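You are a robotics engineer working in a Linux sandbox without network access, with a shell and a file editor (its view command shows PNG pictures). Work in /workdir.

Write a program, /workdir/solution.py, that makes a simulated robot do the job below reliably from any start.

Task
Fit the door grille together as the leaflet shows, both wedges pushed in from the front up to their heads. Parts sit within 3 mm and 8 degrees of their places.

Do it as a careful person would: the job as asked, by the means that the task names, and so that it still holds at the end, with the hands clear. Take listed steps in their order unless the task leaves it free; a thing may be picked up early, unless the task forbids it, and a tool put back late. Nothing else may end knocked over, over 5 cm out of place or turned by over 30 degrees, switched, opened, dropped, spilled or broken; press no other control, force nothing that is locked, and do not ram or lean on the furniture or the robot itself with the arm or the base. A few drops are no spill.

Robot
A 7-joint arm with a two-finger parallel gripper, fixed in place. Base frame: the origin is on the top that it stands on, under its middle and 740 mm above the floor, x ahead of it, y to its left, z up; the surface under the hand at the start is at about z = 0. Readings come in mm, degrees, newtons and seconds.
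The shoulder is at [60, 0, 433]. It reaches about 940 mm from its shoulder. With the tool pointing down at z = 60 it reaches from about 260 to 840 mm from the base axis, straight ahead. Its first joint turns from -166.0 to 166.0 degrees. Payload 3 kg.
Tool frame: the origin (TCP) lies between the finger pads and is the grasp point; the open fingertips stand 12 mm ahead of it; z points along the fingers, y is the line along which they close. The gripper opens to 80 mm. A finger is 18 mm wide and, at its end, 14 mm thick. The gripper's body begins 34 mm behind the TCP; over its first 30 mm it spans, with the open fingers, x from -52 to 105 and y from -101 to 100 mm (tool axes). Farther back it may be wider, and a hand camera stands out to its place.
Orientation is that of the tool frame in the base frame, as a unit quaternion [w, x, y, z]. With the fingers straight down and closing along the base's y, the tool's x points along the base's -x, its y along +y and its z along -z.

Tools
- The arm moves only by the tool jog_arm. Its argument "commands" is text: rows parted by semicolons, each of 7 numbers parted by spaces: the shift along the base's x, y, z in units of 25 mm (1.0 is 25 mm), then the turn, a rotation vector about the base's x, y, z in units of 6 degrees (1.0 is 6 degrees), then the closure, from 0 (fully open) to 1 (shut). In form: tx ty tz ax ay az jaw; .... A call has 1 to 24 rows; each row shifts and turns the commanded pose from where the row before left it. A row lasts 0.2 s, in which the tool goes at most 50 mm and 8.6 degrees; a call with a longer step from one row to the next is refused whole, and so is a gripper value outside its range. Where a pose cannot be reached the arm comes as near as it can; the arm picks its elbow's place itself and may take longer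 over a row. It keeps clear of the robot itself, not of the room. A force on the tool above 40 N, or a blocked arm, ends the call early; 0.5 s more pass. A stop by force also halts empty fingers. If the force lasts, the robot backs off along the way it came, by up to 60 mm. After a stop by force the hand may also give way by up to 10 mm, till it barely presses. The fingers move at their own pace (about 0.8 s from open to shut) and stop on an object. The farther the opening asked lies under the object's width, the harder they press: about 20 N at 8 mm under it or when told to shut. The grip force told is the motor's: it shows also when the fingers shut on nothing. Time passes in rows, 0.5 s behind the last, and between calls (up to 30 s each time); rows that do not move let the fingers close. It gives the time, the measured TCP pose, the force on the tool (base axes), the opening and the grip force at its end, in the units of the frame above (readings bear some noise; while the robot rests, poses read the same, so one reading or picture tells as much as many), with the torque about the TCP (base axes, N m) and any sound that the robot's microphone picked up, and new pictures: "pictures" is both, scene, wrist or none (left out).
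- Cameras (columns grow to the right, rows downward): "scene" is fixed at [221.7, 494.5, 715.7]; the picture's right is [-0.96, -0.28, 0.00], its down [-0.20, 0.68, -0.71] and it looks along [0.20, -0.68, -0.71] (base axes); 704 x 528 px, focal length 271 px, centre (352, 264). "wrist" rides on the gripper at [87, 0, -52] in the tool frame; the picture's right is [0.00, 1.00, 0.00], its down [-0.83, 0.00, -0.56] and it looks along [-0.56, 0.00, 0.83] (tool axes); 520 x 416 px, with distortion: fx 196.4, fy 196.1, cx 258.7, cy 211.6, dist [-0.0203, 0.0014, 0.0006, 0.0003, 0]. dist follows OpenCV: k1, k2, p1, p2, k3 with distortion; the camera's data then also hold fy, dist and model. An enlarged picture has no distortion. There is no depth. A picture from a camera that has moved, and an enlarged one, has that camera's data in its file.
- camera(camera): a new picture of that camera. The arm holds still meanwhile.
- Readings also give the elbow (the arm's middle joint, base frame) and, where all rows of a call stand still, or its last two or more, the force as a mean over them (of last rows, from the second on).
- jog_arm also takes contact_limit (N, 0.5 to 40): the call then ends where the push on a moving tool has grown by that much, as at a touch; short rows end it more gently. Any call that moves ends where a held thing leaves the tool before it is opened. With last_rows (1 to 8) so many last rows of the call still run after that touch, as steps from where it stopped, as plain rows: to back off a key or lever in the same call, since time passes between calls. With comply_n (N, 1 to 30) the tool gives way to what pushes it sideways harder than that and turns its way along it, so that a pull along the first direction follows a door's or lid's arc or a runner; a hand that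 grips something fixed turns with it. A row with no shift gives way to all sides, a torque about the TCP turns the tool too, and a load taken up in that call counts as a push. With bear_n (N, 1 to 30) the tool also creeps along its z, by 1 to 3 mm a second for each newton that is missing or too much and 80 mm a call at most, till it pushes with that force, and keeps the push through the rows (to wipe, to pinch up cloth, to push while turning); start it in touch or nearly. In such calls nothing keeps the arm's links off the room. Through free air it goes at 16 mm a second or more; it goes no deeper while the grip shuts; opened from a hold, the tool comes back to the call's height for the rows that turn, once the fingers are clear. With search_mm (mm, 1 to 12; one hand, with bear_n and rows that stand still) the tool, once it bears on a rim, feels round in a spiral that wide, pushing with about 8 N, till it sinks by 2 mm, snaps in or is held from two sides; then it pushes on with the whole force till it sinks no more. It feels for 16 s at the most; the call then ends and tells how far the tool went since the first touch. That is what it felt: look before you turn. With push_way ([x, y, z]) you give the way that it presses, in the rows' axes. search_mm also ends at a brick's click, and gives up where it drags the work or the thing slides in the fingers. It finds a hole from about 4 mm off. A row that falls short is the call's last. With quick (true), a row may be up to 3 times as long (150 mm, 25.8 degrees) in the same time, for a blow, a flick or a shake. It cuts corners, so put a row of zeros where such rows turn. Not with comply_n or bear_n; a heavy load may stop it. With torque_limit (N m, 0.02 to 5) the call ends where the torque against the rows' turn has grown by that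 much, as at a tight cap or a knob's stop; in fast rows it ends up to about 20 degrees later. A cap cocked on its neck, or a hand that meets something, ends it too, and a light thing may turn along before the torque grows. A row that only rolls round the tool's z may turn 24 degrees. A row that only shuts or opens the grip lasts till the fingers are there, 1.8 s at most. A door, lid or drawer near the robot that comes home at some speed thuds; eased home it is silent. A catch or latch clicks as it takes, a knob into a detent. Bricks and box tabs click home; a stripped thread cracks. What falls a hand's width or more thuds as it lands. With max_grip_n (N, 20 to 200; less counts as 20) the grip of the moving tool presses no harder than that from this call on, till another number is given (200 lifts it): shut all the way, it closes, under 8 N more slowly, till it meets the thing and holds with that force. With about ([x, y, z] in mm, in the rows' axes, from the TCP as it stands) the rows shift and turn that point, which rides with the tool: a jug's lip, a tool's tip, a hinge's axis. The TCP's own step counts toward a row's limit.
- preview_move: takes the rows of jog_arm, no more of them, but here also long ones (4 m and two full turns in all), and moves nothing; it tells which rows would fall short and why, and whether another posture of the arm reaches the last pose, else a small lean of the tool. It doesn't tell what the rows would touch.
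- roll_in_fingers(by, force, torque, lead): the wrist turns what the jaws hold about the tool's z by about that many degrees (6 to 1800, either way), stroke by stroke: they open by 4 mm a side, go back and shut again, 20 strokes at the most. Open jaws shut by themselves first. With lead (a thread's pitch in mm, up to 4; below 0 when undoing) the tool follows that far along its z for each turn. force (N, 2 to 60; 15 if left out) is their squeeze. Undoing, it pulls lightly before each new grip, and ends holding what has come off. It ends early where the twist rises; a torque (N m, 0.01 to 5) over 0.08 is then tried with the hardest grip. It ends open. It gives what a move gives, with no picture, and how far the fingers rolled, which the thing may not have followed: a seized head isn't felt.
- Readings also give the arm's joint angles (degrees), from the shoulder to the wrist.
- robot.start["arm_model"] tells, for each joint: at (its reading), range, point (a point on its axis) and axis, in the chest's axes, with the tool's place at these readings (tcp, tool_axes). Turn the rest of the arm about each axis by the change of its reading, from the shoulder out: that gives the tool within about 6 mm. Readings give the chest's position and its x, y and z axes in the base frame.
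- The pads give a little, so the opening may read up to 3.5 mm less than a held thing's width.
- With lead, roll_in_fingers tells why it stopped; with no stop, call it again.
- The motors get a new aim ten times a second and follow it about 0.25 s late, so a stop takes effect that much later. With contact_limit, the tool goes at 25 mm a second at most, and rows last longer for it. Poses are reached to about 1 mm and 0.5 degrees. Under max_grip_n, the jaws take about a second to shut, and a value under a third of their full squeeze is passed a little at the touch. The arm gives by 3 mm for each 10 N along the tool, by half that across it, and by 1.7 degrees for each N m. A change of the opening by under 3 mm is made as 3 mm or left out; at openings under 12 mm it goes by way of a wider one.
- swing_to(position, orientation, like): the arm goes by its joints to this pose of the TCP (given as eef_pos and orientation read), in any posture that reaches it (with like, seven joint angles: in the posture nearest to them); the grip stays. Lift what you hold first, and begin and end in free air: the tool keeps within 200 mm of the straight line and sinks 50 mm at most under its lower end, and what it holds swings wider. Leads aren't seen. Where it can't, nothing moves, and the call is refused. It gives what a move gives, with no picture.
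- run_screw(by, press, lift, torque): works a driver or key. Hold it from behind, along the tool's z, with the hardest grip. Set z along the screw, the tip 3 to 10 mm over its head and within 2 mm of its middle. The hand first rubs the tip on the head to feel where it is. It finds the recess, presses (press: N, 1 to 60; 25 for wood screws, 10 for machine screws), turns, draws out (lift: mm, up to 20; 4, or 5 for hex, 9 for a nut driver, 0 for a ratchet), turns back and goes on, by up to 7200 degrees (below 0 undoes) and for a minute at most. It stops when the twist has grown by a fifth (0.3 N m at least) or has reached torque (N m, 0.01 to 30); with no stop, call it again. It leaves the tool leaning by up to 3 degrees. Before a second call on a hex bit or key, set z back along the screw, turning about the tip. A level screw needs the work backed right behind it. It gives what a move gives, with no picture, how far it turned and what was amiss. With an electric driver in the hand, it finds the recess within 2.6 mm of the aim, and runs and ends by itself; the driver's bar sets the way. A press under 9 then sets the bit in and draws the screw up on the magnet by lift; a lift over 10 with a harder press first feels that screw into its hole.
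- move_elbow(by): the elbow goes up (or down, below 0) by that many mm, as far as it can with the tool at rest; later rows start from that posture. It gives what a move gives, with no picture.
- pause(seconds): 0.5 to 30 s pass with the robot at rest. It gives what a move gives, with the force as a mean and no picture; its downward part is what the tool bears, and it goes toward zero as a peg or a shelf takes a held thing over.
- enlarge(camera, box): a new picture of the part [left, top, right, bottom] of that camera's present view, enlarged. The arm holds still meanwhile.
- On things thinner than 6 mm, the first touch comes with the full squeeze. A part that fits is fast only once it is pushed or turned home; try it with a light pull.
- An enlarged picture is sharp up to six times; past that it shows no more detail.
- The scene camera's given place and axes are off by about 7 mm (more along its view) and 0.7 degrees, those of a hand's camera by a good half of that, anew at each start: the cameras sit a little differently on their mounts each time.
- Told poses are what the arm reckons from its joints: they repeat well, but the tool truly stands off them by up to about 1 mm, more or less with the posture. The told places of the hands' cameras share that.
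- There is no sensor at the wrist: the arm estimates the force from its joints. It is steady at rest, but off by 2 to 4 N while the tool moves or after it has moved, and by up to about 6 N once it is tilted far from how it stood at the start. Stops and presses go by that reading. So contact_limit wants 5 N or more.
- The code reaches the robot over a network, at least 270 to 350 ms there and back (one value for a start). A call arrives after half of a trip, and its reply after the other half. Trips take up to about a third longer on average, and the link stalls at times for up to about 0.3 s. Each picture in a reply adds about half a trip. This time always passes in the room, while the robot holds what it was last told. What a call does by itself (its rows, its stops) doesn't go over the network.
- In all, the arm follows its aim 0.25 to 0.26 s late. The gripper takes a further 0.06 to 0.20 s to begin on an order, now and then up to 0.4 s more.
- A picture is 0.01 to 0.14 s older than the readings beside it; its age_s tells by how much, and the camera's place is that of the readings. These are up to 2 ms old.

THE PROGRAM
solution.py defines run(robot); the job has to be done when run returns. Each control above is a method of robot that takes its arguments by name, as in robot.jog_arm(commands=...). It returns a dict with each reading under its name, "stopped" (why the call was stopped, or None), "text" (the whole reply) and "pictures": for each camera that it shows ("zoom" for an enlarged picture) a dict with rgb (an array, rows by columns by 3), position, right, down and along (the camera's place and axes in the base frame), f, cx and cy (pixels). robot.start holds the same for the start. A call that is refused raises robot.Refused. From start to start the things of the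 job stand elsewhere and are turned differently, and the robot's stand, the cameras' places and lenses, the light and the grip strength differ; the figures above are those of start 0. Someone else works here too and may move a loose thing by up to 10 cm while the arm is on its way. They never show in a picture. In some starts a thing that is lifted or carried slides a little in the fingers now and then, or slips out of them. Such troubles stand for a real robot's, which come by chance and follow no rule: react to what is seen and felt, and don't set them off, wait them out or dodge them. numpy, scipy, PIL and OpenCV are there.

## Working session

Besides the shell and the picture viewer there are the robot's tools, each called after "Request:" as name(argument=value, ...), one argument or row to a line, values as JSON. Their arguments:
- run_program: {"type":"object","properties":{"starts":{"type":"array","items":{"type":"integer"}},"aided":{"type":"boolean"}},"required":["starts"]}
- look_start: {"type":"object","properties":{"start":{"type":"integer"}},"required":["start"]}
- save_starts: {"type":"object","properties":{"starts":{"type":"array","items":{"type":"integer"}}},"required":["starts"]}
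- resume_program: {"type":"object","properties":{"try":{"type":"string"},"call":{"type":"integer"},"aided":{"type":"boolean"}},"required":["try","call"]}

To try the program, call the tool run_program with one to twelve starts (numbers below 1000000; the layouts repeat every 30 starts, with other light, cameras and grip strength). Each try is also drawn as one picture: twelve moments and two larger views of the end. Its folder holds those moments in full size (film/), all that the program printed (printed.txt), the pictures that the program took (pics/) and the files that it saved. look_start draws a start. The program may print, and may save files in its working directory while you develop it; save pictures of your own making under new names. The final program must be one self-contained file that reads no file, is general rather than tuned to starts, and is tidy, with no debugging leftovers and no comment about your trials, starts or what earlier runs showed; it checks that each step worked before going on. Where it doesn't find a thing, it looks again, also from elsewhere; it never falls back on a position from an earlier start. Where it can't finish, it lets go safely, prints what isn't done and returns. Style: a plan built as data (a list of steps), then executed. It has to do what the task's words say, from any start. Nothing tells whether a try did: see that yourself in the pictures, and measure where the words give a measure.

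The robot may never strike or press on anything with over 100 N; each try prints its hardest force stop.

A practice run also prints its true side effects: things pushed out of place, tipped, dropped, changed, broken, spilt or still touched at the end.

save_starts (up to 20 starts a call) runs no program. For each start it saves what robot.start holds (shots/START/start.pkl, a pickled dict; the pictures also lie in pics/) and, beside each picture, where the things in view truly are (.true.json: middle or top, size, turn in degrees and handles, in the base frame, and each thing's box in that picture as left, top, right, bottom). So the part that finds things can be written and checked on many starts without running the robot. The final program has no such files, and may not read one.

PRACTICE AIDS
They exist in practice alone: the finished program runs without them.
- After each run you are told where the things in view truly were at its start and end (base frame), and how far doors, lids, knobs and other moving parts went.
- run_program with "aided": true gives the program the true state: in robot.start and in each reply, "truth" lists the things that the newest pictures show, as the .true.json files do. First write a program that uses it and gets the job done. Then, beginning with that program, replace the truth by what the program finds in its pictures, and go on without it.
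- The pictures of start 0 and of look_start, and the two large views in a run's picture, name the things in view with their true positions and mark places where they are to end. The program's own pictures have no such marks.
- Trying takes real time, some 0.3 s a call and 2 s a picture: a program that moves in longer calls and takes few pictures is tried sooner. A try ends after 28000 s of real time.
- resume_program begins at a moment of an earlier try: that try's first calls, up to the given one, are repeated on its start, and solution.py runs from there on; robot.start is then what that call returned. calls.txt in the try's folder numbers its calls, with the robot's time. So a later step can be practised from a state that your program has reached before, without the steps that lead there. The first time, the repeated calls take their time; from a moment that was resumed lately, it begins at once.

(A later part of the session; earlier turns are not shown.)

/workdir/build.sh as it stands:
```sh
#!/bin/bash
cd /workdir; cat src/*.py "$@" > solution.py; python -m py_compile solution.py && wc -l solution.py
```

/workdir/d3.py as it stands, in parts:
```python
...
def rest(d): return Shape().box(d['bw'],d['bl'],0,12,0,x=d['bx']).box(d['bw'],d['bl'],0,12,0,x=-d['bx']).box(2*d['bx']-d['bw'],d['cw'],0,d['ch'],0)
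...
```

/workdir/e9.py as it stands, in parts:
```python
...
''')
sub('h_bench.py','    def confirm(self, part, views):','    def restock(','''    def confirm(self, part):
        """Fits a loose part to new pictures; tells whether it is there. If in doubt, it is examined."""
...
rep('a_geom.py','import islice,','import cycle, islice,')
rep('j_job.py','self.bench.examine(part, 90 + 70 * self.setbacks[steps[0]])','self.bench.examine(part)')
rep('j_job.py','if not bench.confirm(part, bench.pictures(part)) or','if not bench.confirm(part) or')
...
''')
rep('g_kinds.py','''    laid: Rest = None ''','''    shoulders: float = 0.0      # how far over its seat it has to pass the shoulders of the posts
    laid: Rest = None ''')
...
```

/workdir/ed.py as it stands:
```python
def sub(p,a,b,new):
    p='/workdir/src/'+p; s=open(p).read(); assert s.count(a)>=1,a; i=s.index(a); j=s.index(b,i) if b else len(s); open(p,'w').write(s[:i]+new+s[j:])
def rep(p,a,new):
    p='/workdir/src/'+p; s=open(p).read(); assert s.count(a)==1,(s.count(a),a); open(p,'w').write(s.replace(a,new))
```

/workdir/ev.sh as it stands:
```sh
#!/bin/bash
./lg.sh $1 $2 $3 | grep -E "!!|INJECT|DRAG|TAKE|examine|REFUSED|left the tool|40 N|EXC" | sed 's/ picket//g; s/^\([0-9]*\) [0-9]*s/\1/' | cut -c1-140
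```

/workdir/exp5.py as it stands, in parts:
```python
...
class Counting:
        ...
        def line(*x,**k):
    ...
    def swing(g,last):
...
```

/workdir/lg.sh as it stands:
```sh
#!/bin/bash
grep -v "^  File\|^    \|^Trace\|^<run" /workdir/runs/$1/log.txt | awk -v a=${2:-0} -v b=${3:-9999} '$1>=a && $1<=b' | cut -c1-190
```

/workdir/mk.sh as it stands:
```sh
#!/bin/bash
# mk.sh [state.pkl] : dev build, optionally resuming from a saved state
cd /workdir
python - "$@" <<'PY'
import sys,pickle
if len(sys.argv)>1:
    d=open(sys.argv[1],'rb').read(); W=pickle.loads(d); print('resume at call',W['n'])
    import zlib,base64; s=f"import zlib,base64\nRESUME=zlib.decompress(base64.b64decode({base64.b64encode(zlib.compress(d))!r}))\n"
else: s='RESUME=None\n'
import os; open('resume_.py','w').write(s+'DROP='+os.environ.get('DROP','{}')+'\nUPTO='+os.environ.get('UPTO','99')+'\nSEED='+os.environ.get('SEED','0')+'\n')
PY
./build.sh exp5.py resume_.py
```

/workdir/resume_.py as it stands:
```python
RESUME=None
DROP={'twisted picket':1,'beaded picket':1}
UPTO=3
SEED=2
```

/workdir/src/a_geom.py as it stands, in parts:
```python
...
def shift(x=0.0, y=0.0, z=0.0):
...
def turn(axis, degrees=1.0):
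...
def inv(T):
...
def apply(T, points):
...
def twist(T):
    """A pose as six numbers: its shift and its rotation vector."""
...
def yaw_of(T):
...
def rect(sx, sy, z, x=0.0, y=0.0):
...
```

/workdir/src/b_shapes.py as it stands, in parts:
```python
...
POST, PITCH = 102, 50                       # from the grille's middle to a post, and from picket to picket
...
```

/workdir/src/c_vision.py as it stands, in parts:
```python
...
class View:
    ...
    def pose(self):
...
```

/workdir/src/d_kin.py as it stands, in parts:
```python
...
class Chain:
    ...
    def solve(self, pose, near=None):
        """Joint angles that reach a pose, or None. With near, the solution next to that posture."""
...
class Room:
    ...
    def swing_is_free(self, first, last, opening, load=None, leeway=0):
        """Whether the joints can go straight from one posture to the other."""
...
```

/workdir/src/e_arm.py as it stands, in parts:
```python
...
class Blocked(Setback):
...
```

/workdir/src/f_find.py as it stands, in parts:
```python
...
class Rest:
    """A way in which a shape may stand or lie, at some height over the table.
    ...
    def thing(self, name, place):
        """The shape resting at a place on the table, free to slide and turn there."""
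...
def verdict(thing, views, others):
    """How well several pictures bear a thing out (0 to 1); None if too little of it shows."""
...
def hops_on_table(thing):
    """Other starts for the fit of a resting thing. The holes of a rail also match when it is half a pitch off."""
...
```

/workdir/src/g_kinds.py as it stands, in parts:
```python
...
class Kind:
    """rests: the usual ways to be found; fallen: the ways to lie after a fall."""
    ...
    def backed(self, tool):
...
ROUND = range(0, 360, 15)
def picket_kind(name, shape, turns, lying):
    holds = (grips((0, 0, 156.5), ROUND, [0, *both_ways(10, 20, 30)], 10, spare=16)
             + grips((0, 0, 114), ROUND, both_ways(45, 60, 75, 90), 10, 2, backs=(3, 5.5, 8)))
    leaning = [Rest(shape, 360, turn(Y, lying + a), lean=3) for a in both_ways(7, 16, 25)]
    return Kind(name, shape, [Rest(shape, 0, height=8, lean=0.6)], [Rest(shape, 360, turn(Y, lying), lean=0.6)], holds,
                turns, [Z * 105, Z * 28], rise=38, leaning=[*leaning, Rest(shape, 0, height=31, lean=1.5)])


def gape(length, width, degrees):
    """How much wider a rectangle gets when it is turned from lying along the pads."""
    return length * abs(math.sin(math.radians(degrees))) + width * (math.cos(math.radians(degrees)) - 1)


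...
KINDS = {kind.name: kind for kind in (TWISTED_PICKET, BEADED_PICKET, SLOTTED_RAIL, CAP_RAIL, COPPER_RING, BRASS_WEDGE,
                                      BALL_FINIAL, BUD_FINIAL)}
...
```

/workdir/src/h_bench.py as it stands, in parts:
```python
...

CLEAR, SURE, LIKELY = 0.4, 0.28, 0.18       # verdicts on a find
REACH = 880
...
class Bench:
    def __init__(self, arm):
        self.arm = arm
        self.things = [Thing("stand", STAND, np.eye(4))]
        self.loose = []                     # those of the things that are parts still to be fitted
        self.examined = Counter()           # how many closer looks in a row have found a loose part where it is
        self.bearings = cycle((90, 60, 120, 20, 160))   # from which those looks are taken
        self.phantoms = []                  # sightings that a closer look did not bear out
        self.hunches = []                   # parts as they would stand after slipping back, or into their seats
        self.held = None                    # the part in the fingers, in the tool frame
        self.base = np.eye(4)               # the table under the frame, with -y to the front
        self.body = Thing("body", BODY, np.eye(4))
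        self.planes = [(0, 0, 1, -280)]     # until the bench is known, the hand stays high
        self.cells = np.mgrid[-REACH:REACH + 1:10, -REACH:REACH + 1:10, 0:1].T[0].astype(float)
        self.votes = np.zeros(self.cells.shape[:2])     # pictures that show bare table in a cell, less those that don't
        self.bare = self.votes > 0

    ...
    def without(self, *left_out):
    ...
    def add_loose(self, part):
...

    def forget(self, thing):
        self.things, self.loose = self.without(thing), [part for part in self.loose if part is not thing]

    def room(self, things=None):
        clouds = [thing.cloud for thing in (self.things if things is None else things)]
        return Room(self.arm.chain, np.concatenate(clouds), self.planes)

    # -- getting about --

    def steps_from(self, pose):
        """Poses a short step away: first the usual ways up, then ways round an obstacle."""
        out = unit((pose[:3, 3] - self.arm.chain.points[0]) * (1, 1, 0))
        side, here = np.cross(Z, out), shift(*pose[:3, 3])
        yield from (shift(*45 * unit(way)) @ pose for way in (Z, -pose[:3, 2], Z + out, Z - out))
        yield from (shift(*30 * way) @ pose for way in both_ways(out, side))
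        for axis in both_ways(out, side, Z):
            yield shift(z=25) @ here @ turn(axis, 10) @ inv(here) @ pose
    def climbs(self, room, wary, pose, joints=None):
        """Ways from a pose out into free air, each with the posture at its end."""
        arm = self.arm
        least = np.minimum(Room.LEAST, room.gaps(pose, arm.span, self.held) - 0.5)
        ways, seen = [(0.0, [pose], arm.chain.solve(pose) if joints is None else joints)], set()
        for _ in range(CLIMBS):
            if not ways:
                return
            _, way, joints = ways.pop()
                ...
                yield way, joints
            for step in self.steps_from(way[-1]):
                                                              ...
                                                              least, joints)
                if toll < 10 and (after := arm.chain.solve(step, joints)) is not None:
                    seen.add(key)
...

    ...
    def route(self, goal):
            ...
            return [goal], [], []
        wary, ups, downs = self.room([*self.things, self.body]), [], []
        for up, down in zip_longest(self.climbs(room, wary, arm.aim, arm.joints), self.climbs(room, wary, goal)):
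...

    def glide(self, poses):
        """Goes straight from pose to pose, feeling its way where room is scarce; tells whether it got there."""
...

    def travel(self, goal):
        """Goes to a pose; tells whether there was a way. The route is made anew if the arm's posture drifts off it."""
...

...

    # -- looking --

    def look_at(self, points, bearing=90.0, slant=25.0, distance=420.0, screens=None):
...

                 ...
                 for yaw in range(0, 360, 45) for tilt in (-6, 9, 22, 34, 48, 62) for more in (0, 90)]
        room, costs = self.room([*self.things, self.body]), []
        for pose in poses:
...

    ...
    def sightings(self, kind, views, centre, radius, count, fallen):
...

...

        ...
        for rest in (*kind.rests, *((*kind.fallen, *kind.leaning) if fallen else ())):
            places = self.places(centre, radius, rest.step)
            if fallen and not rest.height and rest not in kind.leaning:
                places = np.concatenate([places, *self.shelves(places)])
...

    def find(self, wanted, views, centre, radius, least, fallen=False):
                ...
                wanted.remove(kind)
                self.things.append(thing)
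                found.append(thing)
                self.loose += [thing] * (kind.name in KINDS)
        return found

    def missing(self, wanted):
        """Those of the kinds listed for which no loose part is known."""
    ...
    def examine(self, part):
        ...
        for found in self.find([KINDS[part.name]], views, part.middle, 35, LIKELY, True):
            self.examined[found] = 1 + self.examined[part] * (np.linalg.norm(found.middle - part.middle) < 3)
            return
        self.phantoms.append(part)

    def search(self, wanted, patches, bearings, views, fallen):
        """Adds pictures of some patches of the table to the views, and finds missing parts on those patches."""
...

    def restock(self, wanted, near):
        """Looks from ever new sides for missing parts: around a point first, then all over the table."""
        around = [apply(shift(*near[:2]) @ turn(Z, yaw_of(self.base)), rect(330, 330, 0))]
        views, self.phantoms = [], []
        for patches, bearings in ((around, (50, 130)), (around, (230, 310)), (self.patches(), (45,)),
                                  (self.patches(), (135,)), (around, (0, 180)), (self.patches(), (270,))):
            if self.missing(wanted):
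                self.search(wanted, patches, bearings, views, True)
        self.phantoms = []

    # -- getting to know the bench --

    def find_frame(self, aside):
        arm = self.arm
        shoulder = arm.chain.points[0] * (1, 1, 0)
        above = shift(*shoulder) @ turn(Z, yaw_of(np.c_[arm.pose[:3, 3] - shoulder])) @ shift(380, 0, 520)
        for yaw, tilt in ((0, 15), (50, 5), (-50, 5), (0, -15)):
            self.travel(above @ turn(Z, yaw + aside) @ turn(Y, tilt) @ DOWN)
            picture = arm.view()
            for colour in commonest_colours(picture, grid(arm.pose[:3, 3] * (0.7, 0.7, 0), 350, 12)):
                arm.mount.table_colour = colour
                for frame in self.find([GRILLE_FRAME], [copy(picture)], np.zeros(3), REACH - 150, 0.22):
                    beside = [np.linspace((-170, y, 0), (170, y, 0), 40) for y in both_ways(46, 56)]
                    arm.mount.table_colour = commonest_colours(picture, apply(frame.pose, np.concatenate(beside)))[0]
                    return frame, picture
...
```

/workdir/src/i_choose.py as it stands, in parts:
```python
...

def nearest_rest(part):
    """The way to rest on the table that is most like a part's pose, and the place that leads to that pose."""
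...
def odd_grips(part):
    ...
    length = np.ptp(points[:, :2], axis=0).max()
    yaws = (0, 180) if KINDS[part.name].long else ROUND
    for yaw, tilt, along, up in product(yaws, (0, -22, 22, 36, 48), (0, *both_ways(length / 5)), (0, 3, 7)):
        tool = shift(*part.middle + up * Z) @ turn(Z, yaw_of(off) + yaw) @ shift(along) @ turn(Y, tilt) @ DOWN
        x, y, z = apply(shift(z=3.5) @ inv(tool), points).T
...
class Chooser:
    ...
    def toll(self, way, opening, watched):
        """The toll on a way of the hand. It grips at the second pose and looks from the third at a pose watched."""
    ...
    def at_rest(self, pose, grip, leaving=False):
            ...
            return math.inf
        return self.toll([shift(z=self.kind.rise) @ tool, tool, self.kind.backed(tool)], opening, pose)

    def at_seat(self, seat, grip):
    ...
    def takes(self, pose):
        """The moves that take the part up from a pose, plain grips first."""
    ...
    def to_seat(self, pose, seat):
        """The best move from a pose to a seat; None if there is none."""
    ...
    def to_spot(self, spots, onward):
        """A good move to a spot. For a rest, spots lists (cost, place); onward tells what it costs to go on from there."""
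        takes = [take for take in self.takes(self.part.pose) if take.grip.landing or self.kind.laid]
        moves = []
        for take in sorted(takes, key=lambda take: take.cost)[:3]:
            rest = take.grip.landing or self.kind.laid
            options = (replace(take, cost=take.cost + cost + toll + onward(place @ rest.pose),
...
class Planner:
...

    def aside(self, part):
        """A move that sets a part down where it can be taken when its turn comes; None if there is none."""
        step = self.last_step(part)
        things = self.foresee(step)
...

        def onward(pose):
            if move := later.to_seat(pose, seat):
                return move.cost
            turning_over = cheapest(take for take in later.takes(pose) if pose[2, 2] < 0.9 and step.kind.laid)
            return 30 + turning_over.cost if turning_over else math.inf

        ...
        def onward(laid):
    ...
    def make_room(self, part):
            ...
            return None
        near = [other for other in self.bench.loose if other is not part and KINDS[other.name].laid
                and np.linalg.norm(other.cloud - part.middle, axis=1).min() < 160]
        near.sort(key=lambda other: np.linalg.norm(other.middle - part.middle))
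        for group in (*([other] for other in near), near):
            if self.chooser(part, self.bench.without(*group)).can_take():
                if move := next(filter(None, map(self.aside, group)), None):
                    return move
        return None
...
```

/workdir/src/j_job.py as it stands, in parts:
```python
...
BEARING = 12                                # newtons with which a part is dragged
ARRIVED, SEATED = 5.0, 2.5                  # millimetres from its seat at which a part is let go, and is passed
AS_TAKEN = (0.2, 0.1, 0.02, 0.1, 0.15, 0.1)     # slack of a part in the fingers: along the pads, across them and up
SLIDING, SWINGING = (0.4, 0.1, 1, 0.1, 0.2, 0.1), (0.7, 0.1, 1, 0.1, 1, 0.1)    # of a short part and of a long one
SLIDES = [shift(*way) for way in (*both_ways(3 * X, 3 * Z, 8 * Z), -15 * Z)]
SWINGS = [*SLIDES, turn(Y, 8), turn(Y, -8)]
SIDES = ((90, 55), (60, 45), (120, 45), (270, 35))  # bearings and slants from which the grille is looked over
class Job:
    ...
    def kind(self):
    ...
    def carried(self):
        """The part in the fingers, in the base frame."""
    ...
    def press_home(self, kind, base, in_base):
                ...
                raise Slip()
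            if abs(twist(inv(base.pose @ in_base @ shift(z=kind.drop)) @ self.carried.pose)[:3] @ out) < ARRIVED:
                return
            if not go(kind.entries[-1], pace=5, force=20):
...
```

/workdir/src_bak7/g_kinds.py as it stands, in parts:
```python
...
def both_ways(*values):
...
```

```bash
cd /workdir; export OMP_NUM_THREADS=1 OPENBLAS_NUM_THREADS=1; cat > e1.py <<'E'
from ed import *
# 1. stuck arm
rep('h_bench.py','''        ways, seen = [(0.0, [pose], arm.chain.solve(pose) if joints is None else joints)], set()
''','''        most = 10 + room.toll([pose], arm.span, self.held, least, joints)
        ways, seen = [(0.0, [pose], arm.chain.solve(pose) if joints is None else joints)], set()
''')
rep('h_bench.py','if toll < 10 and (after','if toll < most and (after')
sub('h_bench.py','    def travel(self, goal):','    # -- looking --','''    def way_out(self):
        """The poses that lead from where the hand is into free air; None if it is hemmed in."""
        ways = self.climbs(self.room(), self.wary_room(), self.arm.aim, self.arm.joints)
        return next((way[1:] for way, _ in ways), None)

    def back_out(self):
        """Feels a little way back along the fingers and upward."""
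        self.arm.line(shift(z=15) @ self.arm.aim @ shift(z=-20), pace=4, contact_limit=10)

    def travel(self, goal):
        """Goes to a pose; tells whether there was a way. The route is made anew if the arm's posture drifts off it."""
        arm = self.arm
        for _ in range(8):
            route = self.route(goal)
            if route is None:
                if self.way_out() is not None:
                    break
                self.back_out()
                continue
            up, postures, down = route
            went = self.glide(up)
            if went and postures:
                if not self.wary_room().swing_is_free(arm.joints, postures[1], arm.span, self.held, 4):
                    continue
                went = all(arm.swing(joints) for joints in postures[1:]) and self.glide(down)
            if not went:
                raise Blocked()
            return True
        return False

    def get_clear(self):
        for _ in range(4):
            if (way := self.way_out()) is not None:
                self.glide(way)
                return
            self.back_out()

''')
rep('h_bench.py','''    # -- getting about --
''','''    def wary_room(self):
        return self.room([*self.things, self.body])

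    # -- getting about --
''')
rep('h_bench.py','wary, ups, downs = self.room([*self.things, self.body]), [], []','wary, ups, downs = self.wary_room(), [], []')
rep('h_bench.py','room, costs = self.room([*self.things, self.body]), []','room, costs = self.wary_room(), []')
# 2. standing pickets
sub('g_kinds.py','    leaning = [Rest(shape, 360, turn(Y, lying + a)','def gape','''    standing = Rest(shape, 0, lean=0.6)
    leaning = [*(Rest(shape, 360, turn(Y, lying + a), lean=3) for a in both_ways(7, 16, 25)),
               *(Rest(shape, 360, turn(Y, a), lean=5) for a in (10, 20, 32, 48))]
    fallen = [Rest(shape, 360, turn(Y, lying), lean=0.6), standing]
    return Kind(name, shape, [Rest(shape, 0, height=8, lean=0.6)], fallen, holds, turns, [Z * 105, Z * 28], rise=38,
                laid=standing, leaning=leaning)


''')
rep('h_bench.py','''            places = self.places(centre, radius, rest.step)
''','''            if fallen and sum(entry[0] > PLAIN for entry in rough) >= count and rest in kind.leaning:
                break
            places = self.places(centre, radius, rest.step)
''')
rep('h_bench.py','CLEAR, SURE, LIKELY = 0.4, 0.28, 0.18       # verdicts on a find','PLAIN, CLEAR, SURE, LIKELY = 0.5, 0.4, 0.28, 0.18   # verdicts on a find')
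rep('i_choose.py','''        takes = [take for take in self.takes(self.part.pose) if take.grip.landing or self.kind.laid]
        moves = []
        for take in sorted(takes, key=lambda take: take.cost)[:3]:
''','''        takes, moves = sorted(self.takes(self.part.pose), key=lambda take: take.cost), []
        makeshifts = [take for take in takes if take.grip.landing]
        for take in (*[take for take in takes if take not in makeshifts][:3], *makeshifts[:3]):
''')
# 3. levers
rep('i_choose.py','''        return self.toll([shift(z=self.kind.rise) @ tool, tool, self.kind.backed(tool)], opening, pose)
''','''        lever = np.linalg.norm((apply(pose, self.kind.shape.middle) - tool[:3, 3])[:2])
        return (self.toll([shift(z=self.kind.rise) @ tool, tool, self.kind.backed(tool)], opening, pose)
                + max(lever - 45, 0))
''')
rep('j_job.py','SWINGS = [*SLIDES, turn(Y, 8), turn(Y, -8)]','SWINGS = [*SLIDES, *(turn(Y, degrees) for degrees in both_ways(8, 16, 26))]')
rep('j_job.py','''            if abs(twist(inv(base.pose @ in_base @ shift(z=kind.drop)) @ self.carried.pose)[:3] @ out) < ARRIVED:
''','''            if MISSED < twist(inv(base.pose @ in_base @ shift(z=kind.drop)) @ self.carried.pose)[:3] @ out < ARRIVED:
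''')
rep('j_job.py','''ARRIVED, SEATED = 5.0, 2.5                  # millimetres from its seat at which a part is let go, and is passed
''','''ARRIVED, SEATED = 5.0, 2.5                  # millimetres from its seat at which a part is let go, and is passed
MISSED = -3.3                               # a part that goes this far past its seat has met nothing
''')
E
python e1.py; grep -h "pressed" runs/03[0-4]*/log.txt | awk '{print $6}' | sort -n | head -30 | tr '\n' ' '; echo; grep -h "pressed" runs/03[0-4]*/log.txt | awk '{print $5}' | sort -n | head -30 | tr '\n' ' '
```

```text
-4.3 -4.2 -2.3 -1.7 -1.7 -1.0 -1.0 -0.9 -0.9 -0.8 -0.8 -0.7 -0.7 -0.6 -0.6 -0.5 -0.5 -0.5 -0.5 -0.4 -0.3 -0.3 -0.3 -0.3 -0.2 -0.2 -0.2 -0.2 -0.2 -0.1 
-37 -28 -2.6 -2.2 -1.7 -1.6 -1.6 -1.6 -1.4 -1.4 -1.3 -1.2 -1.2 -1.1 -1.0 -1.0 -1.0 -1.0 -0.9 -0.9 -0.9 -0.9 -0.9 -0.8 -0.8 -0.8 -0.7 -0.7 -0.7 -0.6 
```

```bash
cd /workdir; grep -H "pressed" runs/0[23]*/log.txt | sed 's/[][]//g' | awk '{ if ($6 < -2.0 || ($5 < -2.0)) print }' | head -30; grep -H "pressed" runs/0[23]*/log.txt | sed 's/[][]//g' | awk '{print int($6*2)/2}' | sort -n | uniq -c | tr '\n' ';'
```

```text
runs/028_start1/log.txt:285 578s  pressed -0.4 -2.1 -1.0 -0.5 -0.2 0.4 F 1.0 11 -5.1
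runs/030_start11/log.txt:370 768s  pressed -1.1 -28 4.9 0.4 0.3 0.1 F 1.9 0.2 8.2
runs/030_start12/log.txt:151 398s  pressed -1.0 -2.6 0.7 -0.5 0 -0.4 F 0.6 0.4 1.1
runs/033_start14/log.txt:80 259s  pressed -0.5 -2.2 0.5 -0.3 0 0.4 F -0.5 -1.2 0.9
runs/033_start18/log.txt:546 1462s  pressed 1.4 -37 5.6 0 0 0.1 F 0.6 -0.6 -0.9
runs/034_start0/log.txt:419 1289s  pressed -0.2 -0.5 -4.2 0.2 -0.1 0 F -0.3 -0.4 1.3
runs/034_start0/log.txt:492 1496s  pressed -0.3 0.2 -4.3 0 0.3 -0.2 F 0.1 0.4 1.5
runs/034_start1/log.txt:247 642s  pressed 1.7 -0.4 -2.3 0 -0.2 0.2 F -0.4 -1.9 7.1
      2 -4;      1 -2;      4 -1.5;      8 -1;     30 -0.5;    112 0;     41 0.5;     24 1;      4 1.5;      2 2;      2 3.5;      1 4;      2 4.5;      1 5.5;      1 13;      1 14;      1 21;      1 34;      8 35;      7 36;      2 37;      1 41;      1 46;      1 54;      1 66;      1 81;      3 105;
```

```bash
cd /workdir; export OMP_NUM_THREADS=1 OPENBLAS_NUM_THREADS=1; cat > e2.py <<'E'
from ed import *
rep('i_choose.py','''        makeshifts = [take for take in takes if take.grip.landing]
        for take in (*[take for take in takes if take not in makeshifts][:3], *makeshifts[:3]):
''','''        plain = [take for take in takes if self.kind.laid and not take.grip.landing]
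        for take in (*plain[:3], *[take for take in takes if take.grip.landing][:3]):
''')
rep('i_choose.py','''    def aside(self, part):
        """A move that sets a part down where it can be taken when its turn comes; None if there is none."""
''','''    def aside(self, part, spared=()):
        """A move that sets a part down, well away from those spared, where it can be taken in its turn; or None."""
''')
rep('i_choose.py','''        def onward(pose):
            if move := later.to_seat(pose, seat):
''','''        def onward(pose):
            if any(crowds(replace(part, pose=pose), other) for other in spared):
                return math.inf
            if move := later.to_seat(pose, seat):
''')
rep('i_choose.py','''        near = [other for other in self.bench.loose if other is not part and KINDS[other.name].laid
                and np.linalg.norm(other.cloud - part.middle, axis=1).min() < 160]
''','''        near = [other for other in self.bench.loose
                if other is not part and KINDS[other.name].laid and crowds(other, part)]
''')
rep('i_choose.py','''                if move := next(filter(None, map(self.aside, group)), None):
''','''                if move := next(filter(None, (self.aside(other, [part]) for other in group)), None):
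''')
rep('i_choose.py','''def nearest_rest(part):''','''def crowds(other, part):
    """Whether a thing lies so near a part that it may be in the hand's way."""
    return np.linalg.norm((other.cloud - part.middle)[:, :2], axis=1).min() < 160


def nearest_rest(part):''')
rep('i_choose.py','''    yaws = (0, 180) if KINDS[part.name].long else ROUND
    for yaw, tilt, along, up in product(yaws, (0, -22, 22, 36, 48), (0, *both_ways(length / 5)), (0, 3, 7)):
''','''    yaws, offsets = ((0, 180), (length / 6, length / 3.4)) if KINDS[part.name].long else (ROUND, (length / 5,))
    for yaw, tilt, along, up in product(yaws, (0, -22, 22, 36, 48), (0, *both_ways(*offsets)), (0, 3, 7)):
''')
# maybes
rep('h_bench.py','''        self.bearings = cycle(''','''        self.scores = {}                    # the verdict with which each thing was found
        self.bearings = cycle(''')
rep('h_bench.py','''                self.things.append(thing)
                found.append(thing)
''','''                self.things.append(thing)
                self.scores[thing] = score
                found.append(thing)
''')
sub('h_bench.py','    def restock(self','    # -- getting to know','''    def restock(self, wanted, near):
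        """Looks from ever new sides for missing parts: around a point first, then all over the table.

        A find that is not plain is kept in mind, and counts only when more looks have shown nothing better."""
        around = [apply(shift(*near[:2]) @ turn(Z, yaw_of(self.base)), rect(330, 330, 0))]
        views, known, maybes, self.phantoms = [], list(self.loose), [], []
        for patches, bearings, least in ((around, (50, 130), 0.45), (around, (230, 310), 0.45),
                                         (self.patches(), (45,), CLEAR), (self.patches(), (135,), SURE),
                                         (around, (0, 180), SURE), (self.patches(), (270,), 0)):
            if not self.missing(wanted):
                break
            self.search(wanted, patches, bearings, views, True)
            for part in [part for part in self.loose if part not in known]:
                self.forget(part)
                self.phantoms.append(part)
                maybes.append(part)
            for part in sorted(maybes, key=self.scores.get, reverse=True):
                if self.scores[part] > least and KINDS[part.name] in self.missing(wanted):
                    maybes.remove(part)
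                    known.append(part)
                    self.add_loose(part)
        self.phantoms = []

''')
E
python e2.py; sed -n '/^def hops_on_table/,/^def settle/p' src/f_find.py; grep -h "examine" runs/03[0-4]*/log.txt | grep -v PHANTOM | sed 's/[][]//g' | awk '{n=$4" "$5; s=$6; err=($10=="TRUE")? sqrt($11*$11+$12*$12+$13*$13):-1; printf "%s %.2f %.0f\n", n,s,err}' | sort | awk '{a[$1]=a[$1]" "$3"/"$4} END{for(k in a) print k, a[k]}'
```

```text
def hops_on_table(thing):
    """Other starts for the fit of a resting thing. The holes of a rail also match when it is half a pitch off."""
    size = np.ptp(thing.shape.bounds, axis=0)
    holes_show = size[0] > 200 and abs(thing.pose[2, 2]) > 0.5
    return [*(shift(*way) for way in both_ways(3 * X, 3 * Y, *[PITCH / 2 * X] * int(holes_show))),
            *(turn(Z, yaw) for yaw in both_ways(math.degrees(10 / size.max())) if thing.slack[5])]


def settle(thing, views, others, reach, hops=()):
twisted  0.26/179 0.29/178 0.32/181 0.32/2 0.33/1 0.33/560 0.33/592 0.34/16 0.34/2 0.34/8 0.34/855 0.35/575 0.35/579 0.36/575 0.36/579 0.36/8 0.36/8 0.37/2 0.37/605 0.38/11 0.38/7 0.39/592 0.42/6 0.46/2 0.47/1 0.47/2 0.48/2 0.49/5 0.53/2 0.53/2 0.55/0 0.55/1 0.56/1 0.56/1 0.56/2 0.56/2 0.58/1 0.58/1 0.59/1 0.59/1 0.59/5 0.60/2 0.62/2 0.63/0 0.63/2 0.64/0 0.64/1 0.64/1
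ball  0.53/1 0.64/1 0.66/0 0.66/1 0.77/1
bud  0.64/0 0.65/1 0.67/1
copper  0.33/5 0.36/11 0.43/6 0.48/3 0.50/6 0.65/1 0.68/1 0.69/1 0.70/1 0.70/1 0.70/1 0.70/3 0.71/1 0.71/2 0.72/1 0.73/0 0.73/1 0.74/1 0.77/0
beaded  0.27/430 0.28/431 0.36/9 0.40/414 0.44/232 0.59/0 0.59/1 0.59/2 0.59/2 0.60/2 0.63/0 0.63/2 0.63/2 0.67/1 0.67/2 0.68/1 0.69/2 0.70/1 0.71/1 0.72/1
slotted  0.59/1 0.67/0 0.71/1 0.72/0 0.72/1 0.72/2 0.73/0 0.73/1 0.73/1 0.73/1 0.74/0 0.74/1 0.74/1 0.74/2 0.75/1 0.76/1 0.77/0 0.77/0 0.77/1 0.78/0 0.78/0 0.78/0 0.78/0 0.78/1 0.78/1 0.79/0 0.79/0 0.79/1 0.79/1 0.79/1 0.80/0 0.81/1 0.81/1 0.82/1 0.83/1 0.86/1
brass  0.46/1 0.46/7 0.55/1 0.56/1 0.56/1 0.60/1 0.70/1 0.70/1 0.72/1 0.72/1 0.72/2 0.73/1 0.74/1 0.75/1 0.77/1 0.77/1
```

```bash
cd /workdir; export OMP_NUM_THREADS=1 OPENBLAS_NUM_THREADS=1; cat > e3.py <<'E'
from ed import *
rep('h_bench.py','''                self.scores[thing] = score
''','')
rep('h_bench.py','''        self.scores = {}                    # the verdict with which each thing was found
''','''        self.verdicts = {}                  # and how well the last of them bore it out
''')
rep('h_bench.py','''            self.examined[found] = 1 + self.examined[part] * (np.linalg.norm(found.middle - part.middle) < 3)
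''','''            self.examined[found] = 1 + self.examined[part] * (np.linalg.norm(found.middle - part.middle) < 3)
            self.verdicts[found] = verdict(found, views, self.without(found)) or 0.0
''')
rep('h_bench.py','key=self.scores.get','key=self.verdicts.get')
rep('h_bench.py','if self.scores[part] > least','if self.verdicts[part] > least')
sub('f_find.py','def hops_on_table','def settle','''def hops_on_table(thing):
    """Other starts for the fit of a resting thing.

    The holes of a rail also match when it is half a pitch off, and the sides of a picket all along its length."""
    size = np.ptp(thing.shape.bounds, axis=0)
    holes_show, tall_lies = size[0] > 200 and abs(thing.pose[2, 2]) > 0.5, size[2] > 100 and thing.pose[2, 2] < 0.7
    ways = both_ways(3 * X, 3 * Y, *[PITCH / 2 * X] * int(holes_show), *[8 * X] * int(tall_lies))
    yaws = both_ways(math.degrees(10 / size.max())) if thing.slack[5] else ()
    return [*(shift(*way) for way in ways), *(turn(Z, yaw) for yaw in yaws)]


''')
E
python e3.py; ./build.sh; ./ev.sh 034_start0 0 520 | cut -c1-170 | head -120
```

```text
2297 solution.py
43  examine ball finial 0.53 [200 -22 21] TRUE [-0.6 -1.0 0] tilt 0/0
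48  examine brass wedge 0.56 [281 -108 9.5] TRUE [-0.3 -0.6 0.5] tilt 0/0
48 TAKE slotted rail [450 154 16] cost 7.2 tilt 0  to [471 266]
67 TAKE twisted [761 11 95] cost 0.8 tilt 0 
79 INJECT twisted [-69 1.0 413]
81 !! left twisted: it has left the fingers
90  examine twisted 0.48 [-67 1.6 121] TRUE [-1.7 -0.5 -0.5] tilt 0/0
90 TAKE twisted [538 45 121] cost 0.0 tilt 0 
106 INJECT twisted [-50 0.3 262]
112 TAKE twisted [817 11 95] cost 0.8 tilt 1 
122 INJECT twisted [-217 3.6 386]
124 !! right twisted: it has left the fingers
133  examine twisted PHANTOM [-273 118 38] TRUE [-60 112 49] tilt 0/114
141  examine twisted 0.26 [-8.1 -147 6.8] TRUE [41 -148 92] tilt 0/93
145  examine twisted 0.29 [-7.3 -146 7.0] TRUE [42 -147 92] tilt 0/90
145 !! right twisted: there is no way to take it
149  examine twisted 0.32 [-20 -152 7.0] TRUE [29 -153 92] tilt 0/89
149 !! right twisted: there is no way to take it
149 TAKE slotted rail [471 266 4.0] cost 7.4 tilt 0  to [471 266]
166 TAKE slotted rail [471 266 4.0] cost 7.4 tilt 0  to [471 266]
182 TAKE slotted rail [472 266 4.0] cost 7.4 tilt 0  to [471 266]
198 TAKE slotted rail [471 266 4.0] cost 7.4 tilt 0  to [471 266]
214 TAKE slotted rail [472 267 4.0] cost 7.4 tilt 0  to [471 266]
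230 TAKE cap rail [471 209 16] cost 12.3 tilt 0  to [691 266]
249 TAKE twisted [491 198 7.0] cost 14.2 tilt 0 
257  examine twisted PHANTOM [-20 -152 7.0] TRUE [29 -153 92] tilt 0/89
257 !! right twisted: it is no longer where it was
265  examine twisted PHANTOM [50 2.0 120] TRUE [99 0.9 -21] tilt 0/0
289  examine twisted PHANTOM [-308 281 15] TRUE [-96 275 72] tilt 0/99
306  examine twisted 0.36 [-214 5.3 95] TRUE [-0.8 -0.9 -8.0] tilt 0/0
306 TAKE twisted [685 41 95] cost 0.0 tilt 0 
318 INJECT twisted [0.4 -56 447]
320 !! right twisted: it has left the fingers
329  examine twisted 0.34 [1.0 -56 95] TRUE [-1.1 -1.3 -8.0] tilt 0/0
329 TAKE twisted [470 102 95] cost 0.0 tilt 0 
352 TAKE beaded [707 11 95] cost 0.9 tilt 0 
362 INJECT beaded [-93 -39 418]
364 !! beaded: it has left the fingers
373  examine beaded 0.70 [21 -41 31] TRUE [-0.8 -0.4 -1.0] tilt 73/72
373 TAKE beaded [450 87 31] cost 26.4 tilt 36 makeshift to [331 295]
384   stop: row 6: the held thing left the tool; the commande [-0.8 -1.6 -0.8]
384 !! beaded: it has left the fingers
394  examine beaded 0.69 [24 -38 32] TRUE [-1.5 -0.7 -0.6] tilt 72/72
394 TAKE beaded [447 84 32] cost 13.5 tilt 43 
431 !! beaded: the beaded is not in its seat
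440  examine beaded 0.67 [3.1 -35 35] TRUE [-1.0 -0.6 -0.4] tilt 113/112
440 TAKE beaded [468 81 35] cost 9.8 tilt 53 
452 INJECT beaded [-8.3 -51 352]
454 !! beaded: it has left the fingers
466  examine beaded 0.59 [41 38 32] TRUE [-1.3 -1.1 -0.7] tilt 72/71
466 TAKE beaded [430 8.0 32] cost 0.6 tilt 71 
504 !! beaded: the beaded is not in its seat
508 EXC SystemError('cpu')
```

```bash
cd /workdir; cat resume_.py | tail -3; DROP="{'all':0.9}" UPTO=3 ./mk.sh
```

```text
DROP={'twisted picket':1,'beaded picket':1}
UPTO=3
SEED=2
2449 solution.py
```

Request:
run_program(
  starts=[0,14,15,13,17,18],
  aided=true,
)

```text
start 0: the program ran to its end; ended at 702 s after 274 calls; force stops 0; side effects: none; picture: runs/035_start0/film.png
truly, at the start (base frame, mm): twisted picket middle [815.0, 10.0, 95.0], turned 180.0 degrees; ball finial middle [476.0, -41.0, 21.0], turned 157.0 degrees; beaded picket middle [705.0, 10.0, 95.0], turned -180.0 degrees; bud finial middle [239.0, 275.0, 22.0], turned -32.0 degrees; twisted picket middle [760.0, 10.0, 95.0], turned 180.0 degrees; ball finial middle [270.0, 67.0, 21.0], turned 71.0 degrees; copper ring middle [790.0, 170.0, 29.0], turned 180.0 degrees; copper ring middle [790.0, 110.0, 29.0], turned 180.0 degrees; copper ring middle [710.0, 170.0, 29.0], turned 180.0 degrees; copper ring middle [710.0, 110.0, 29.0], turned 180.0 degrees; slotted rail middle [449.0, 153.0, 16.0], turned 179.0 degrees; cap rail middle [470.0, 207.0, 16.0], turned 180.0 degrees; brass wedge middle [301.0, 255.0, 10.0], turned 179.0 degrees; brass wedge middle [190.0, 153.0, 10.0], turned -168.0 degrees; leaflet middle [570.0, -242.0, 133.0], turned 179.0 degrees
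truly, at the end (base frame, mm): twisted picket middle [420.0, 45.0, 99.0], turned 26.0 degrees; ball finial middle [476.0, -41.0, 21.0], turned 157.0 degrees; beaded picket middle [470.0, 45.0, 99.0], turned -177.0 degrees; bud finial middle [239.0, 275.0, 22.0], turned -32.0 degrees; twisted picket middle [520.0, 45.0, 99.0], turned -179.0 degrees; ball finial middle [270.0, 67.0, 21.0], turned 71.0 degrees; copper ring middle [790.0, 170.0, 29.0], turned 180.0 degrees; copper ring middle [790.0, 110.0, 29.0], turned 180.0 degrees; copper ring middle [710.0, 170.0, 29.0], turned 180.0 degrees; copper ring middle [710.0, 110.0, 29.0], turned 180.0 degrees; slotted rail middle [466.0, 225.0, 23.0], turned 64.0 degrees; cap rail middle [468.0, 208.0, 16.0], turned -180.0 degrees; brass wedge middle [301.0, 255.0, 10.0], turned 179.0 degrees; brass wedge middle [190.0, 153.0, 10.0], turned -168.0 degrees; leaflet middle [570.0, -242.0, 133.0], turned 179.0 degrees
274 701s EXC SystemError('enough')
4 setbacks 3 fitted; t 701.2 cpu 398 MB 320

start 14: the program ran to its end; ended at 990 s after 329 calls; force stops 0; side effects: none; picture: runs/035_start14/film.png
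truly, at the start (base frame, mm): twisted picket middle [640.0, 513.0, 95.0], turned -135.0 degrees; ball finial middle [372.0, 219.0, 21.0], turned -3.0 degrees; beaded picket middle [562.0, 435.0, 95.0], turned -135.0 degrees; bud finial middle [334.0, 135.0, 22.0], turned -62.0 degrees; twisted picket middle [601.0, 474.0, 95.0], turned -135.0 degrees; ball finial middle [210.0, 102.0, 21.0], turned 85.0 degrees; copper ring middle [509.0, 608.0, 29.0], turned -135.0 degrees; copper ring middle [552.0, 566.0, 29.0], turned -135.0 degrees; copper ring middle [453.0, 551.0, 29.0], turned -135.0 degrees; copper ring middle [495.0, 509.0, 29.0], turned -135.0 degrees; slotted rail middle [294.0, 341.0, 16.0], turned -131.0 degrees; cap rail middle [257.0, 408.0, 16.0], turned -135.0 degrees; brass wedge middle [119.0, 278.0, 10.0], turned -171.0 degrees; brass wedge middle [167.0, 146.0, 10.0], turned -98.0 degrees
truly, at the end (base frame, mm): twisted picket middle [336.0, 258.0, 99.0], turned 44.0 degrees; ball finial middle [480.0, 135.0, 11.0], turned 95.0 degrees; beaded picket middle [371.0, 293.0, 99.0], turned -122.0 degrees; bud finial middle [334.0, 135.0, 22.0], turned -62.0 degrees; twisted picket middle [407.0, 329.0, 99.0], turned -135.0 degrees; ball finial middle [210.0, 102.0, 21.0], turned 85.0 degrees; copper ring middle [509.0, 608.0, 29.0], turned -135.0 degrees; copper ring middle [552.0, 566.0, 29.0], turned -135.0 degrees; copper ring middle [453.0, 551.0, 29.0], turned -135.0 degrees; copper ring middle [495.0, 509.0, 29.0], turned -135.0 degrees; slotted rail middle [231.0, 473.0, 4.0], turned -135.0 degrees; cap rail middle [257.0, 408.0, 16.0], turned -135.0 degrees; brass wedge middle [119.0, 278.0, 10.0], turned -171.0 degrees; brass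 wedge middle [167.0, 146.0, 10.0], turned -98.0 degrees; leaflet middle [584.0, 60.0, 133.0], turned -133.0 degrees
329 988s EXC SystemError('enough')
7 setbacks 3 fitted; t 988.4 cpu 666 MB 318

start 15: the program ran to its end; ended at 693 s after 194 calls; force stops 0; side effects: none; picture: runs/035_start15/film.png
truly, at the start (base frame, mm): twisted picket middle [815.0, 10.0, 95.0], turned 180.0 degrees; ball finial middle [232.0, -86.0, 21.0], turned -44.0 degrees; beaded picket middle [705.0, 10.0, 95.0], turned -180.0 degrees; bud finial middle [489.0, -74.0, 22.0], turned -44.0 degrees; twisted picket middle [760.0, 10.0, 95.0], turned 180.0 degrees; ball finial middle [379.0, -61.0, 21.0], turned -36.0 degrees; copper ring middle [790.0, 170.0, 29.0], turned 180.0 degrees; copper ring middle [790.0, 110.0, 29.0], turned 180.0 degrees; copper ring middle [710.0, 170.0, 29.0], turned 180.0 degrees; copper ring middle [710.0, 110.0, 29.0], turned 180.0 degrees; slotted rail middle [399.0, 126.0, 15.0], turned -176.0 degrees; cap rail middle [470.0, 207.0, 16.0], turned 180.0 degrees; brass wedge middle [237.0, 252.0, 10.0], turned 143.0 degrees; brass wedge middle [218.0, 159.0, 10.0], turned 162.0 degrees
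truly, at the end (base frame, mm): twisted picket middle [480.0, 133.0, 7.0], turned -106.0 degrees; ball finial middle [232.0, -86.0, 21.0], turned -44.0 degrees; beaded picket middle [705.0, 10.0, 95.0], turned -180.0 degrees; bud finial middle [489.0, -74.0, 22.0], turned -44.0 degrees; twisted picket middle [520.0, 45.0, 99.0], turned -179.0 degrees; ball finial middle [379.0, -61.0, 21.0], turned -36.0 degrees; copper ring middle [790.0, 170.0, 29.0], turned 180.0 degrees; copper ring middle [790.0, 110.0, 29.0], turned 180.0 degrees; copper ring middle [710.0, 170.0, 29.0], turned 180.0 degrees; copper ring middle [710.0, 110.0, 29.0], turned 180.0 degrees; slotted rail middle [429.0, 175.0, 14.0], turned -179.0 degrees; cap rail middle [470.0, 208.0, 16.0], turned -179.0 degrees; brass wedge middle [237.0, 252.0, 10.0], turned 143.0 degrees; brass wedge middle [218.0, 159.0, 10.0], turned 162.0 degrees
12 setbacks 1 fitted; t 693.2 cpu 510 MB 315

start 13: the program ran to its end; ended at 961 s after 257 calls; force stops 0; side effects: none; picture: runs/035_start13/film.png
truly, at the start (base frame, mm): twisted picket middle [815.0, 10.0, 95.0], turned 180.0 degrees; ball finial middle [260.0, -120.0, 21.0], turned -140.0 degrees; beaded picket middle [705.0, 10.0, 95.0], turned -180.0 degrees; bud finial middle [295.0, 240.0, 22.0], turned -165.0 degrees; twisted picket middle [760.0, 10.0, 95.0], turned 180.0 degrees; ball finial middle [270.0, 2.0, 21.0], turned 145.0 degrees; copper ring middle [790.0, 170.0, 29.0], turned 180.0 degrees; copper ring middle [790.0, 110.0, 29.0], turned 180.0 degrees; copper ring middle [710.0, 170.0, 29.0], turned 180.0 degrees; copper ring middle [710.0, 110.0, 29.0], turned 180.0 degrees; slotted rail middle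 [497.0, 139.0, 16.0], turned -167.0 degrees; cap rail middle [470.0, 207.0, 16.0], turned 180.0 degrees; brass wedge middle [294.0, 152.0, 10.0], turned 167.0 degrees; brass wedge middle [203.0, 234.0, 10.0], turned -175.0 degrees
truly, at the end (base frame, mm): twisted picket middle [520.0, 45.0, 99.0], turned -180.0 degrees; ball finial middle [260.0, -120.0, 21.0], turned -140.0 degrees; beaded picket middle [705.0, 10.0, 95.0], turned 178.0 degrees; bud finial middle [295.0, 240.0, 22.0], turned -165.0 degrees; twisted picket middle [680.0, 86.0, 7.0], turned 83.0 degrees; ball finial middle [270.0, 2.0, 21.0], turned 145.0 degrees; copper ring middle [790.0, 170.0, 29.0], turned 180.0 degrees; copper ring middle [790.0, 110.0, 29.0], turned 180.0 degrees; copper ring middle [710.0, 170.0, 29.0], turned 180.0 degrees; slotted rail middle [470.0, 251.0, 4.0], turned -177.0 degrees; cap rail middle [470.0, 207.0, 16.0], turned 180.0 degrees; brass wedge middle [294.0, 152.0, 10.0], turned 167.0 degrees; brass wedge middle [203.0, 234.0, 10.0], turned -175.0 degrees; leaflet middle [538.0, -158.0, 133.0], turned 173.0 degrees
257 961s EXC SystemError('cpu')
8 setbacks 1 fitted; t 960.8 cpu 1101 MB 343

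start 17: the program ran to its end; ended at 446 s after 192 calls; force stops 0; side effects: none; picture: runs/035_start17/film.png
truly, at the start (base frame, mm): twisted picket middle [442.0, -710.0, 95.0], turned 135.0 degrees; ball finial middle [99.0, -257.0, 21.0], turned -141.0 degrees; beaded picket middle [364.0, -633.0, 95.0], turned 135.0 degrees; bud finial middle [283.0, -196.0, 22.0], turned 75.0 degrees; twisted picket middle [403.0, -672.0, 95.0], turned 135.0 degrees; ball finial middle [106.0, -486.0, 21.0], turned -148.0 degrees; copper ring middle [538.0, -580.0, 29.0], turned 135.0 degrees; copper ring middle [495.0, -622.0, 29.0], turned 135.0 degrees; copper ring middle [481.0, -523.0, 29.0], turned 135.0 degrees; copper ring middle [439.0, -566.0, 29.0], turned 135.0 degrees; slotted rail middle [269.0, -361.0, 16.0], turned 130.0 degrees; cap rail middle [337.0, -327.0, 16.0], turned 135.0 degrees; brass wedge middle [61.0, -218.0, 10.0], turned 165.0 degrees; brass wedge middle [231.0, -190.0, 10.0], turned 132.0 degrees
truly, at the end (base frame, mm): twisted picket middle [188.0, -407.0, 99.0], turned 135.0 degrees; ball finial middle [99.0, -257.0, 21.0], turned -141.0 degrees; beaded picket middle [223.0, -442.0, 99.0], turned 12.0 degrees; bud finial middle [283.0, -196.0, 22.0], turned 75.0 degrees; twisted picket middle [259.0, -477.0, 99.0], turned 137.0 degrees; copper ring middle [538.0, -580.0, 29.0], turned 135.0 degrees; copper ring middle [495.0, -622.0, 29.0], turned 135.0 degrees; copper ring middle [481.0, -523.0, 29.0], turned 135.0 degrees; copper ring middle [439.0, -566.0, 29.0], turned 135.0 degrees; slotted rail middle [400.0, -305.0, 4.0], turned -46.0 degrees; cap rail middle [337.0, -327.0, 16.0], turned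 135.0 degrees; brass wedge middle [61.0, -218.0, 10.0], turned 165.0 degrees; brass wedge middle [231.0, -190.0, 10.0], turned 132.0 degrees; leaflet middle [24.0, -621.0, 133.0], turned 142.0 degrees
192 445s EXC SystemError('enough')
4 setbacks 3 fitted; t 444.9 cpu 159 MB 341

start 18: the program ran to its end; ended at 1048 s after 365 calls; force stops 0; side effects: none; picture: runs/035_start18/film.png
truly, at the start (base frame, mm): twisted picket middle [442.0, -710.0, 95.0], turned 135.0 degrees; ball finial middle [119.0, -453.0, 21.0], turned -141.0 degrees; beaded picket middle [364.0, -633.0, 95.0], turned 135.0 degrees; bud finial middle [10.0, -301.0, 22.0], turned 110.0 degrees; twisted picket middle [403.0, -672.0, 95.0], turned 135.0 degrees; ball finial middle [113.0, -211.0, 21.0], turned -107.0 degrees; copper ring middle [538.0, -580.0, 29.0], turned 135.0 degrees; copper ring middle [495.0, -622.0, 29.0], turned 135.0 degrees; copper ring middle [481.0, -523.0, 29.0], turned 135.0 degrees; copper ring middle [439.0, -566.0, 29.0], turned 135.0 degrees; slotted rail middle [292.0, -372.0, 16.0], turned 135.0 degrees; cap rail middle [334.0, -332.0, 16.0], turned 133.0 degrees; brass wedge middle [242.0, -204.0, 10.0], turned 103.0 degrees; brass wedge middle [34.0, -158.0, 10.0], turned 104.0 degrees; leaflet middle [8.0, -592.0, 133.0], turned 149.0 degrees
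truly, at the end (base frame, mm): twisted picket middle [187.0, -406.0, 99.0], turned 36.0 degrees; ball finial middle [112.0, -466.0, 21.0], turned -134.0 degrees; beaded picket middle [194.0, -476.0, 28.0], turned 152.0 degrees; bud finial middle [10.0, -301.0, 22.0], turned 110.0 degrees; twisted picket middle [259.0, -477.0, 99.0], turned 134.0 degrees; ball finial middle [113.0, -211.0, 21.0], turned -107.0 degrees; copper ring middle [538.0, -580.0, 29.0], turned 135.0 degrees; copper ring middle [495.0, -622.0, 29.0], turned 135.0 degrees; copper ring middle [481.0, -523.0, 29.0], turned 135.0 degrees; copper ring middle [439.0, -566.0, 29.0], turned 135.0 degrees; slotted rail middle [405.0, -299.0, 4.0], turned 135.0 degrees; cap rail middle [334.0, -332.0, 16.0], turned 133.0 degrees; brass wedge middle [242.0, -204.0, 10.0], turned 103.0 degrees; brass wedge middle [34.0, -158.0, 10.0], turned 104.0 degrees; leaflet middle [8.0, -592.0, 133.0], turned 149.0 degrees
365 1047s EXC SystemError('cpu')
9 setbacks 2 fitted; t 1047.4 cpu 1111 MB 373
```

```bash
cd /workdir; for s in 15 13; do echo == $s; ./ev.sh 035_start$s 0 600 | cut -c1-170; done
```

```text
== 15
38  examine brass wedge 0.75 [234 -207 9.5] TRUE [0.4 0.5 0.5] tilt 0/0
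42  examine brass wedge 0.62 [253 -113 9.5] TRUE [0.4 0.8 0.5] tilt 0/0
42 TAKE slotted rail [399 126 16] cost 9.5 tilt 10  to [410 264]
54   stop: ing left the tool; the commanded pose is now the  [-0.3 1.4 -0.2]
54 !! left twisted: it has left the fingers
63  examine slotted rail 0.63 [41 -130 16] TRUE [-0.5 -0.2 -2.0] tilt 3/1
63 TAKE twisted [815 9.0 95] cost 0.8 tilt 0 
74 INJECT twisted [-114 -52 459]
76 !! left twisted: it has left the fingers
85  examine twisted 0.40 [-11 -92 16] TRUE [-0.9 -3.2 -9.1] tilt 90/84
93  examine twisted 0.39 [-21 -148 7.0] TRUE [-11 -59 0] tilt 90/91
109  examine twisted 0.41 [29 -145 60] TRUE [39 -56 -53] tilt 90/47
109 TAKE twisted [760 9.0 95] cost 0.8 tilt 0 
135 TAKE twisted [441 189 60] cost 7.5 tilt 13 
141 !! right twisted: it is no longer where it was
141 TAKE twisted [437 194 67] cost 7.5 tilt 15 
150 !! right twisted: the fingers did not close on it
150 TAKE twisted [437 194 66] cost 7.8 tilt 65 
160  examine twisted 0.51 [7.5 -147 7.0] TRUE [17 -58 0] tilt 90/89
160 !! right twisted: it is no longer where it was
164  examine twisted 0.46 [23 -147 7.0] TRUE [32 -58 0] tilt 90/90
164 !! right twisted: there is no way to take it
168  examine twisted PHANTOM [23 -147 7.0] TRUE [32 -58 0] tilt 90/90
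168 !! right twisted: there is no way to take it
176  examine twisted 0.46 [-5.8 -148 7.1] TRUE [3.8 -59 -0.1] tilt 90/90
180  examine twisted 0.30 [19 -131 76] TRUE [29 -43 -69] tilt 90/31
180 !! right twisted: there is no way to take it
180 TAKE twisted [451 176 76] cost 0.6 tilt 31 
185 !! right twisted: it is no longer where it was
185 TAKE twisted [451 175 77] cost 0.6 tilt 32 
194 !! right twisted: the fingers did not close on it
194 !! Stopped: the right twisted could not be fitted
194 !! Not fitted: right twisted, beaded, slotted rail, first ring, second ring, third ring, fourth ring, cap rail, left wedge, right wedge,
== 13
40  examine ball finial 0.62 [210 164 21] TRUE [0.2 0 -0.1] tilt 0/0
40 TAKE slotted rail [496 139 16] cost 7.3 tilt 0  to [469 265]
53 INJECT slotted rail [-2.9 -130 72]
55 !! left twisted: it has left the fingers
64  examine slotted rail 0.70 [-1.0 -206 4.0] TRUE [0.7 0.2 0] tilt 0/0
64 TAKE twisted [814 11 95] cost 0.8 tilt 1 
90 TAKE twisted [759 10 95] cost 0.8 tilt 1 
100 INJECT twisted [-255 26 366]
102 !! right twisted: it has left the fingers
111  examine twisted PHANTOM [-297 117 27] TRUE [-42 89 90] tilt 0/105
119  examine twisted 0.52 [-255 27 117] TRUE [0.7 -0.7 0.1] tilt 0/0
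119 TAKE twisted [724 20 117] cost 0.0 tilt 0 
129 INJECT twisted [-287 26 300]
131 !! right twisted: it has left the fingers
140  examine twisted 0.36 [-196 -42 7.0] TRUE [15 -1.8 0] tilt 90/90
148  examine twisted PHANTOM [-139 188 86] TRUE [-90 187 13] tilt 0/9
169  examine twisted 0.36 [-130 297 28] TRUE [-80 296 71] tilt 0/76
184  examine twisted PHANTOM [-171 283 61] TRUE [-122 282 38] tilt 0/48
186  examine twisted PHANTOM [-130 297 28] TRUE [-80 296 71] tilt 0/76
186 !! right twisted: there is no way to take it
195  examine twisted 0.34 [-212 -39 7.0] TRUE [-1.3 0.3 0] tilt 90/89
205  examine twisted 0.30 [-183 -60 43] TRUE [28 -20 -36] tilt 90/64
224  examine twisted 0.35 [-24 -183 79] TRUE [28 -183 20] tilt 0/31
238  examine twisted PHANTOM [-143 293 41] TRUE [-94 292 58] tilt 0/67
238 TAKE twisted [492 228 79] cost 1.2 tilt 31 
242 !! right twisted: it is no longer where it was
242 TAKE twisted [492 226 77] cost 1.0 tilt 30 
249  examine twisted 0.36 [-9.2 -151 7.0] TRUE [42 -151 92] tilt 0/89
249 !! right twisted: it is no longer where it was
253  examine twisted 0.32 [-5.1 -149 7.0] TRUE [46 -149 92] tilt 0/89
253 !! right twisted: there is no way to take it
257  examine twisted 0.41 [-18 -169 7.0] TRUE [33 -169 92] tilt 0/89
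257 !! right twisted: there is no way to take it
257 EXC SystemError('cpu')
```

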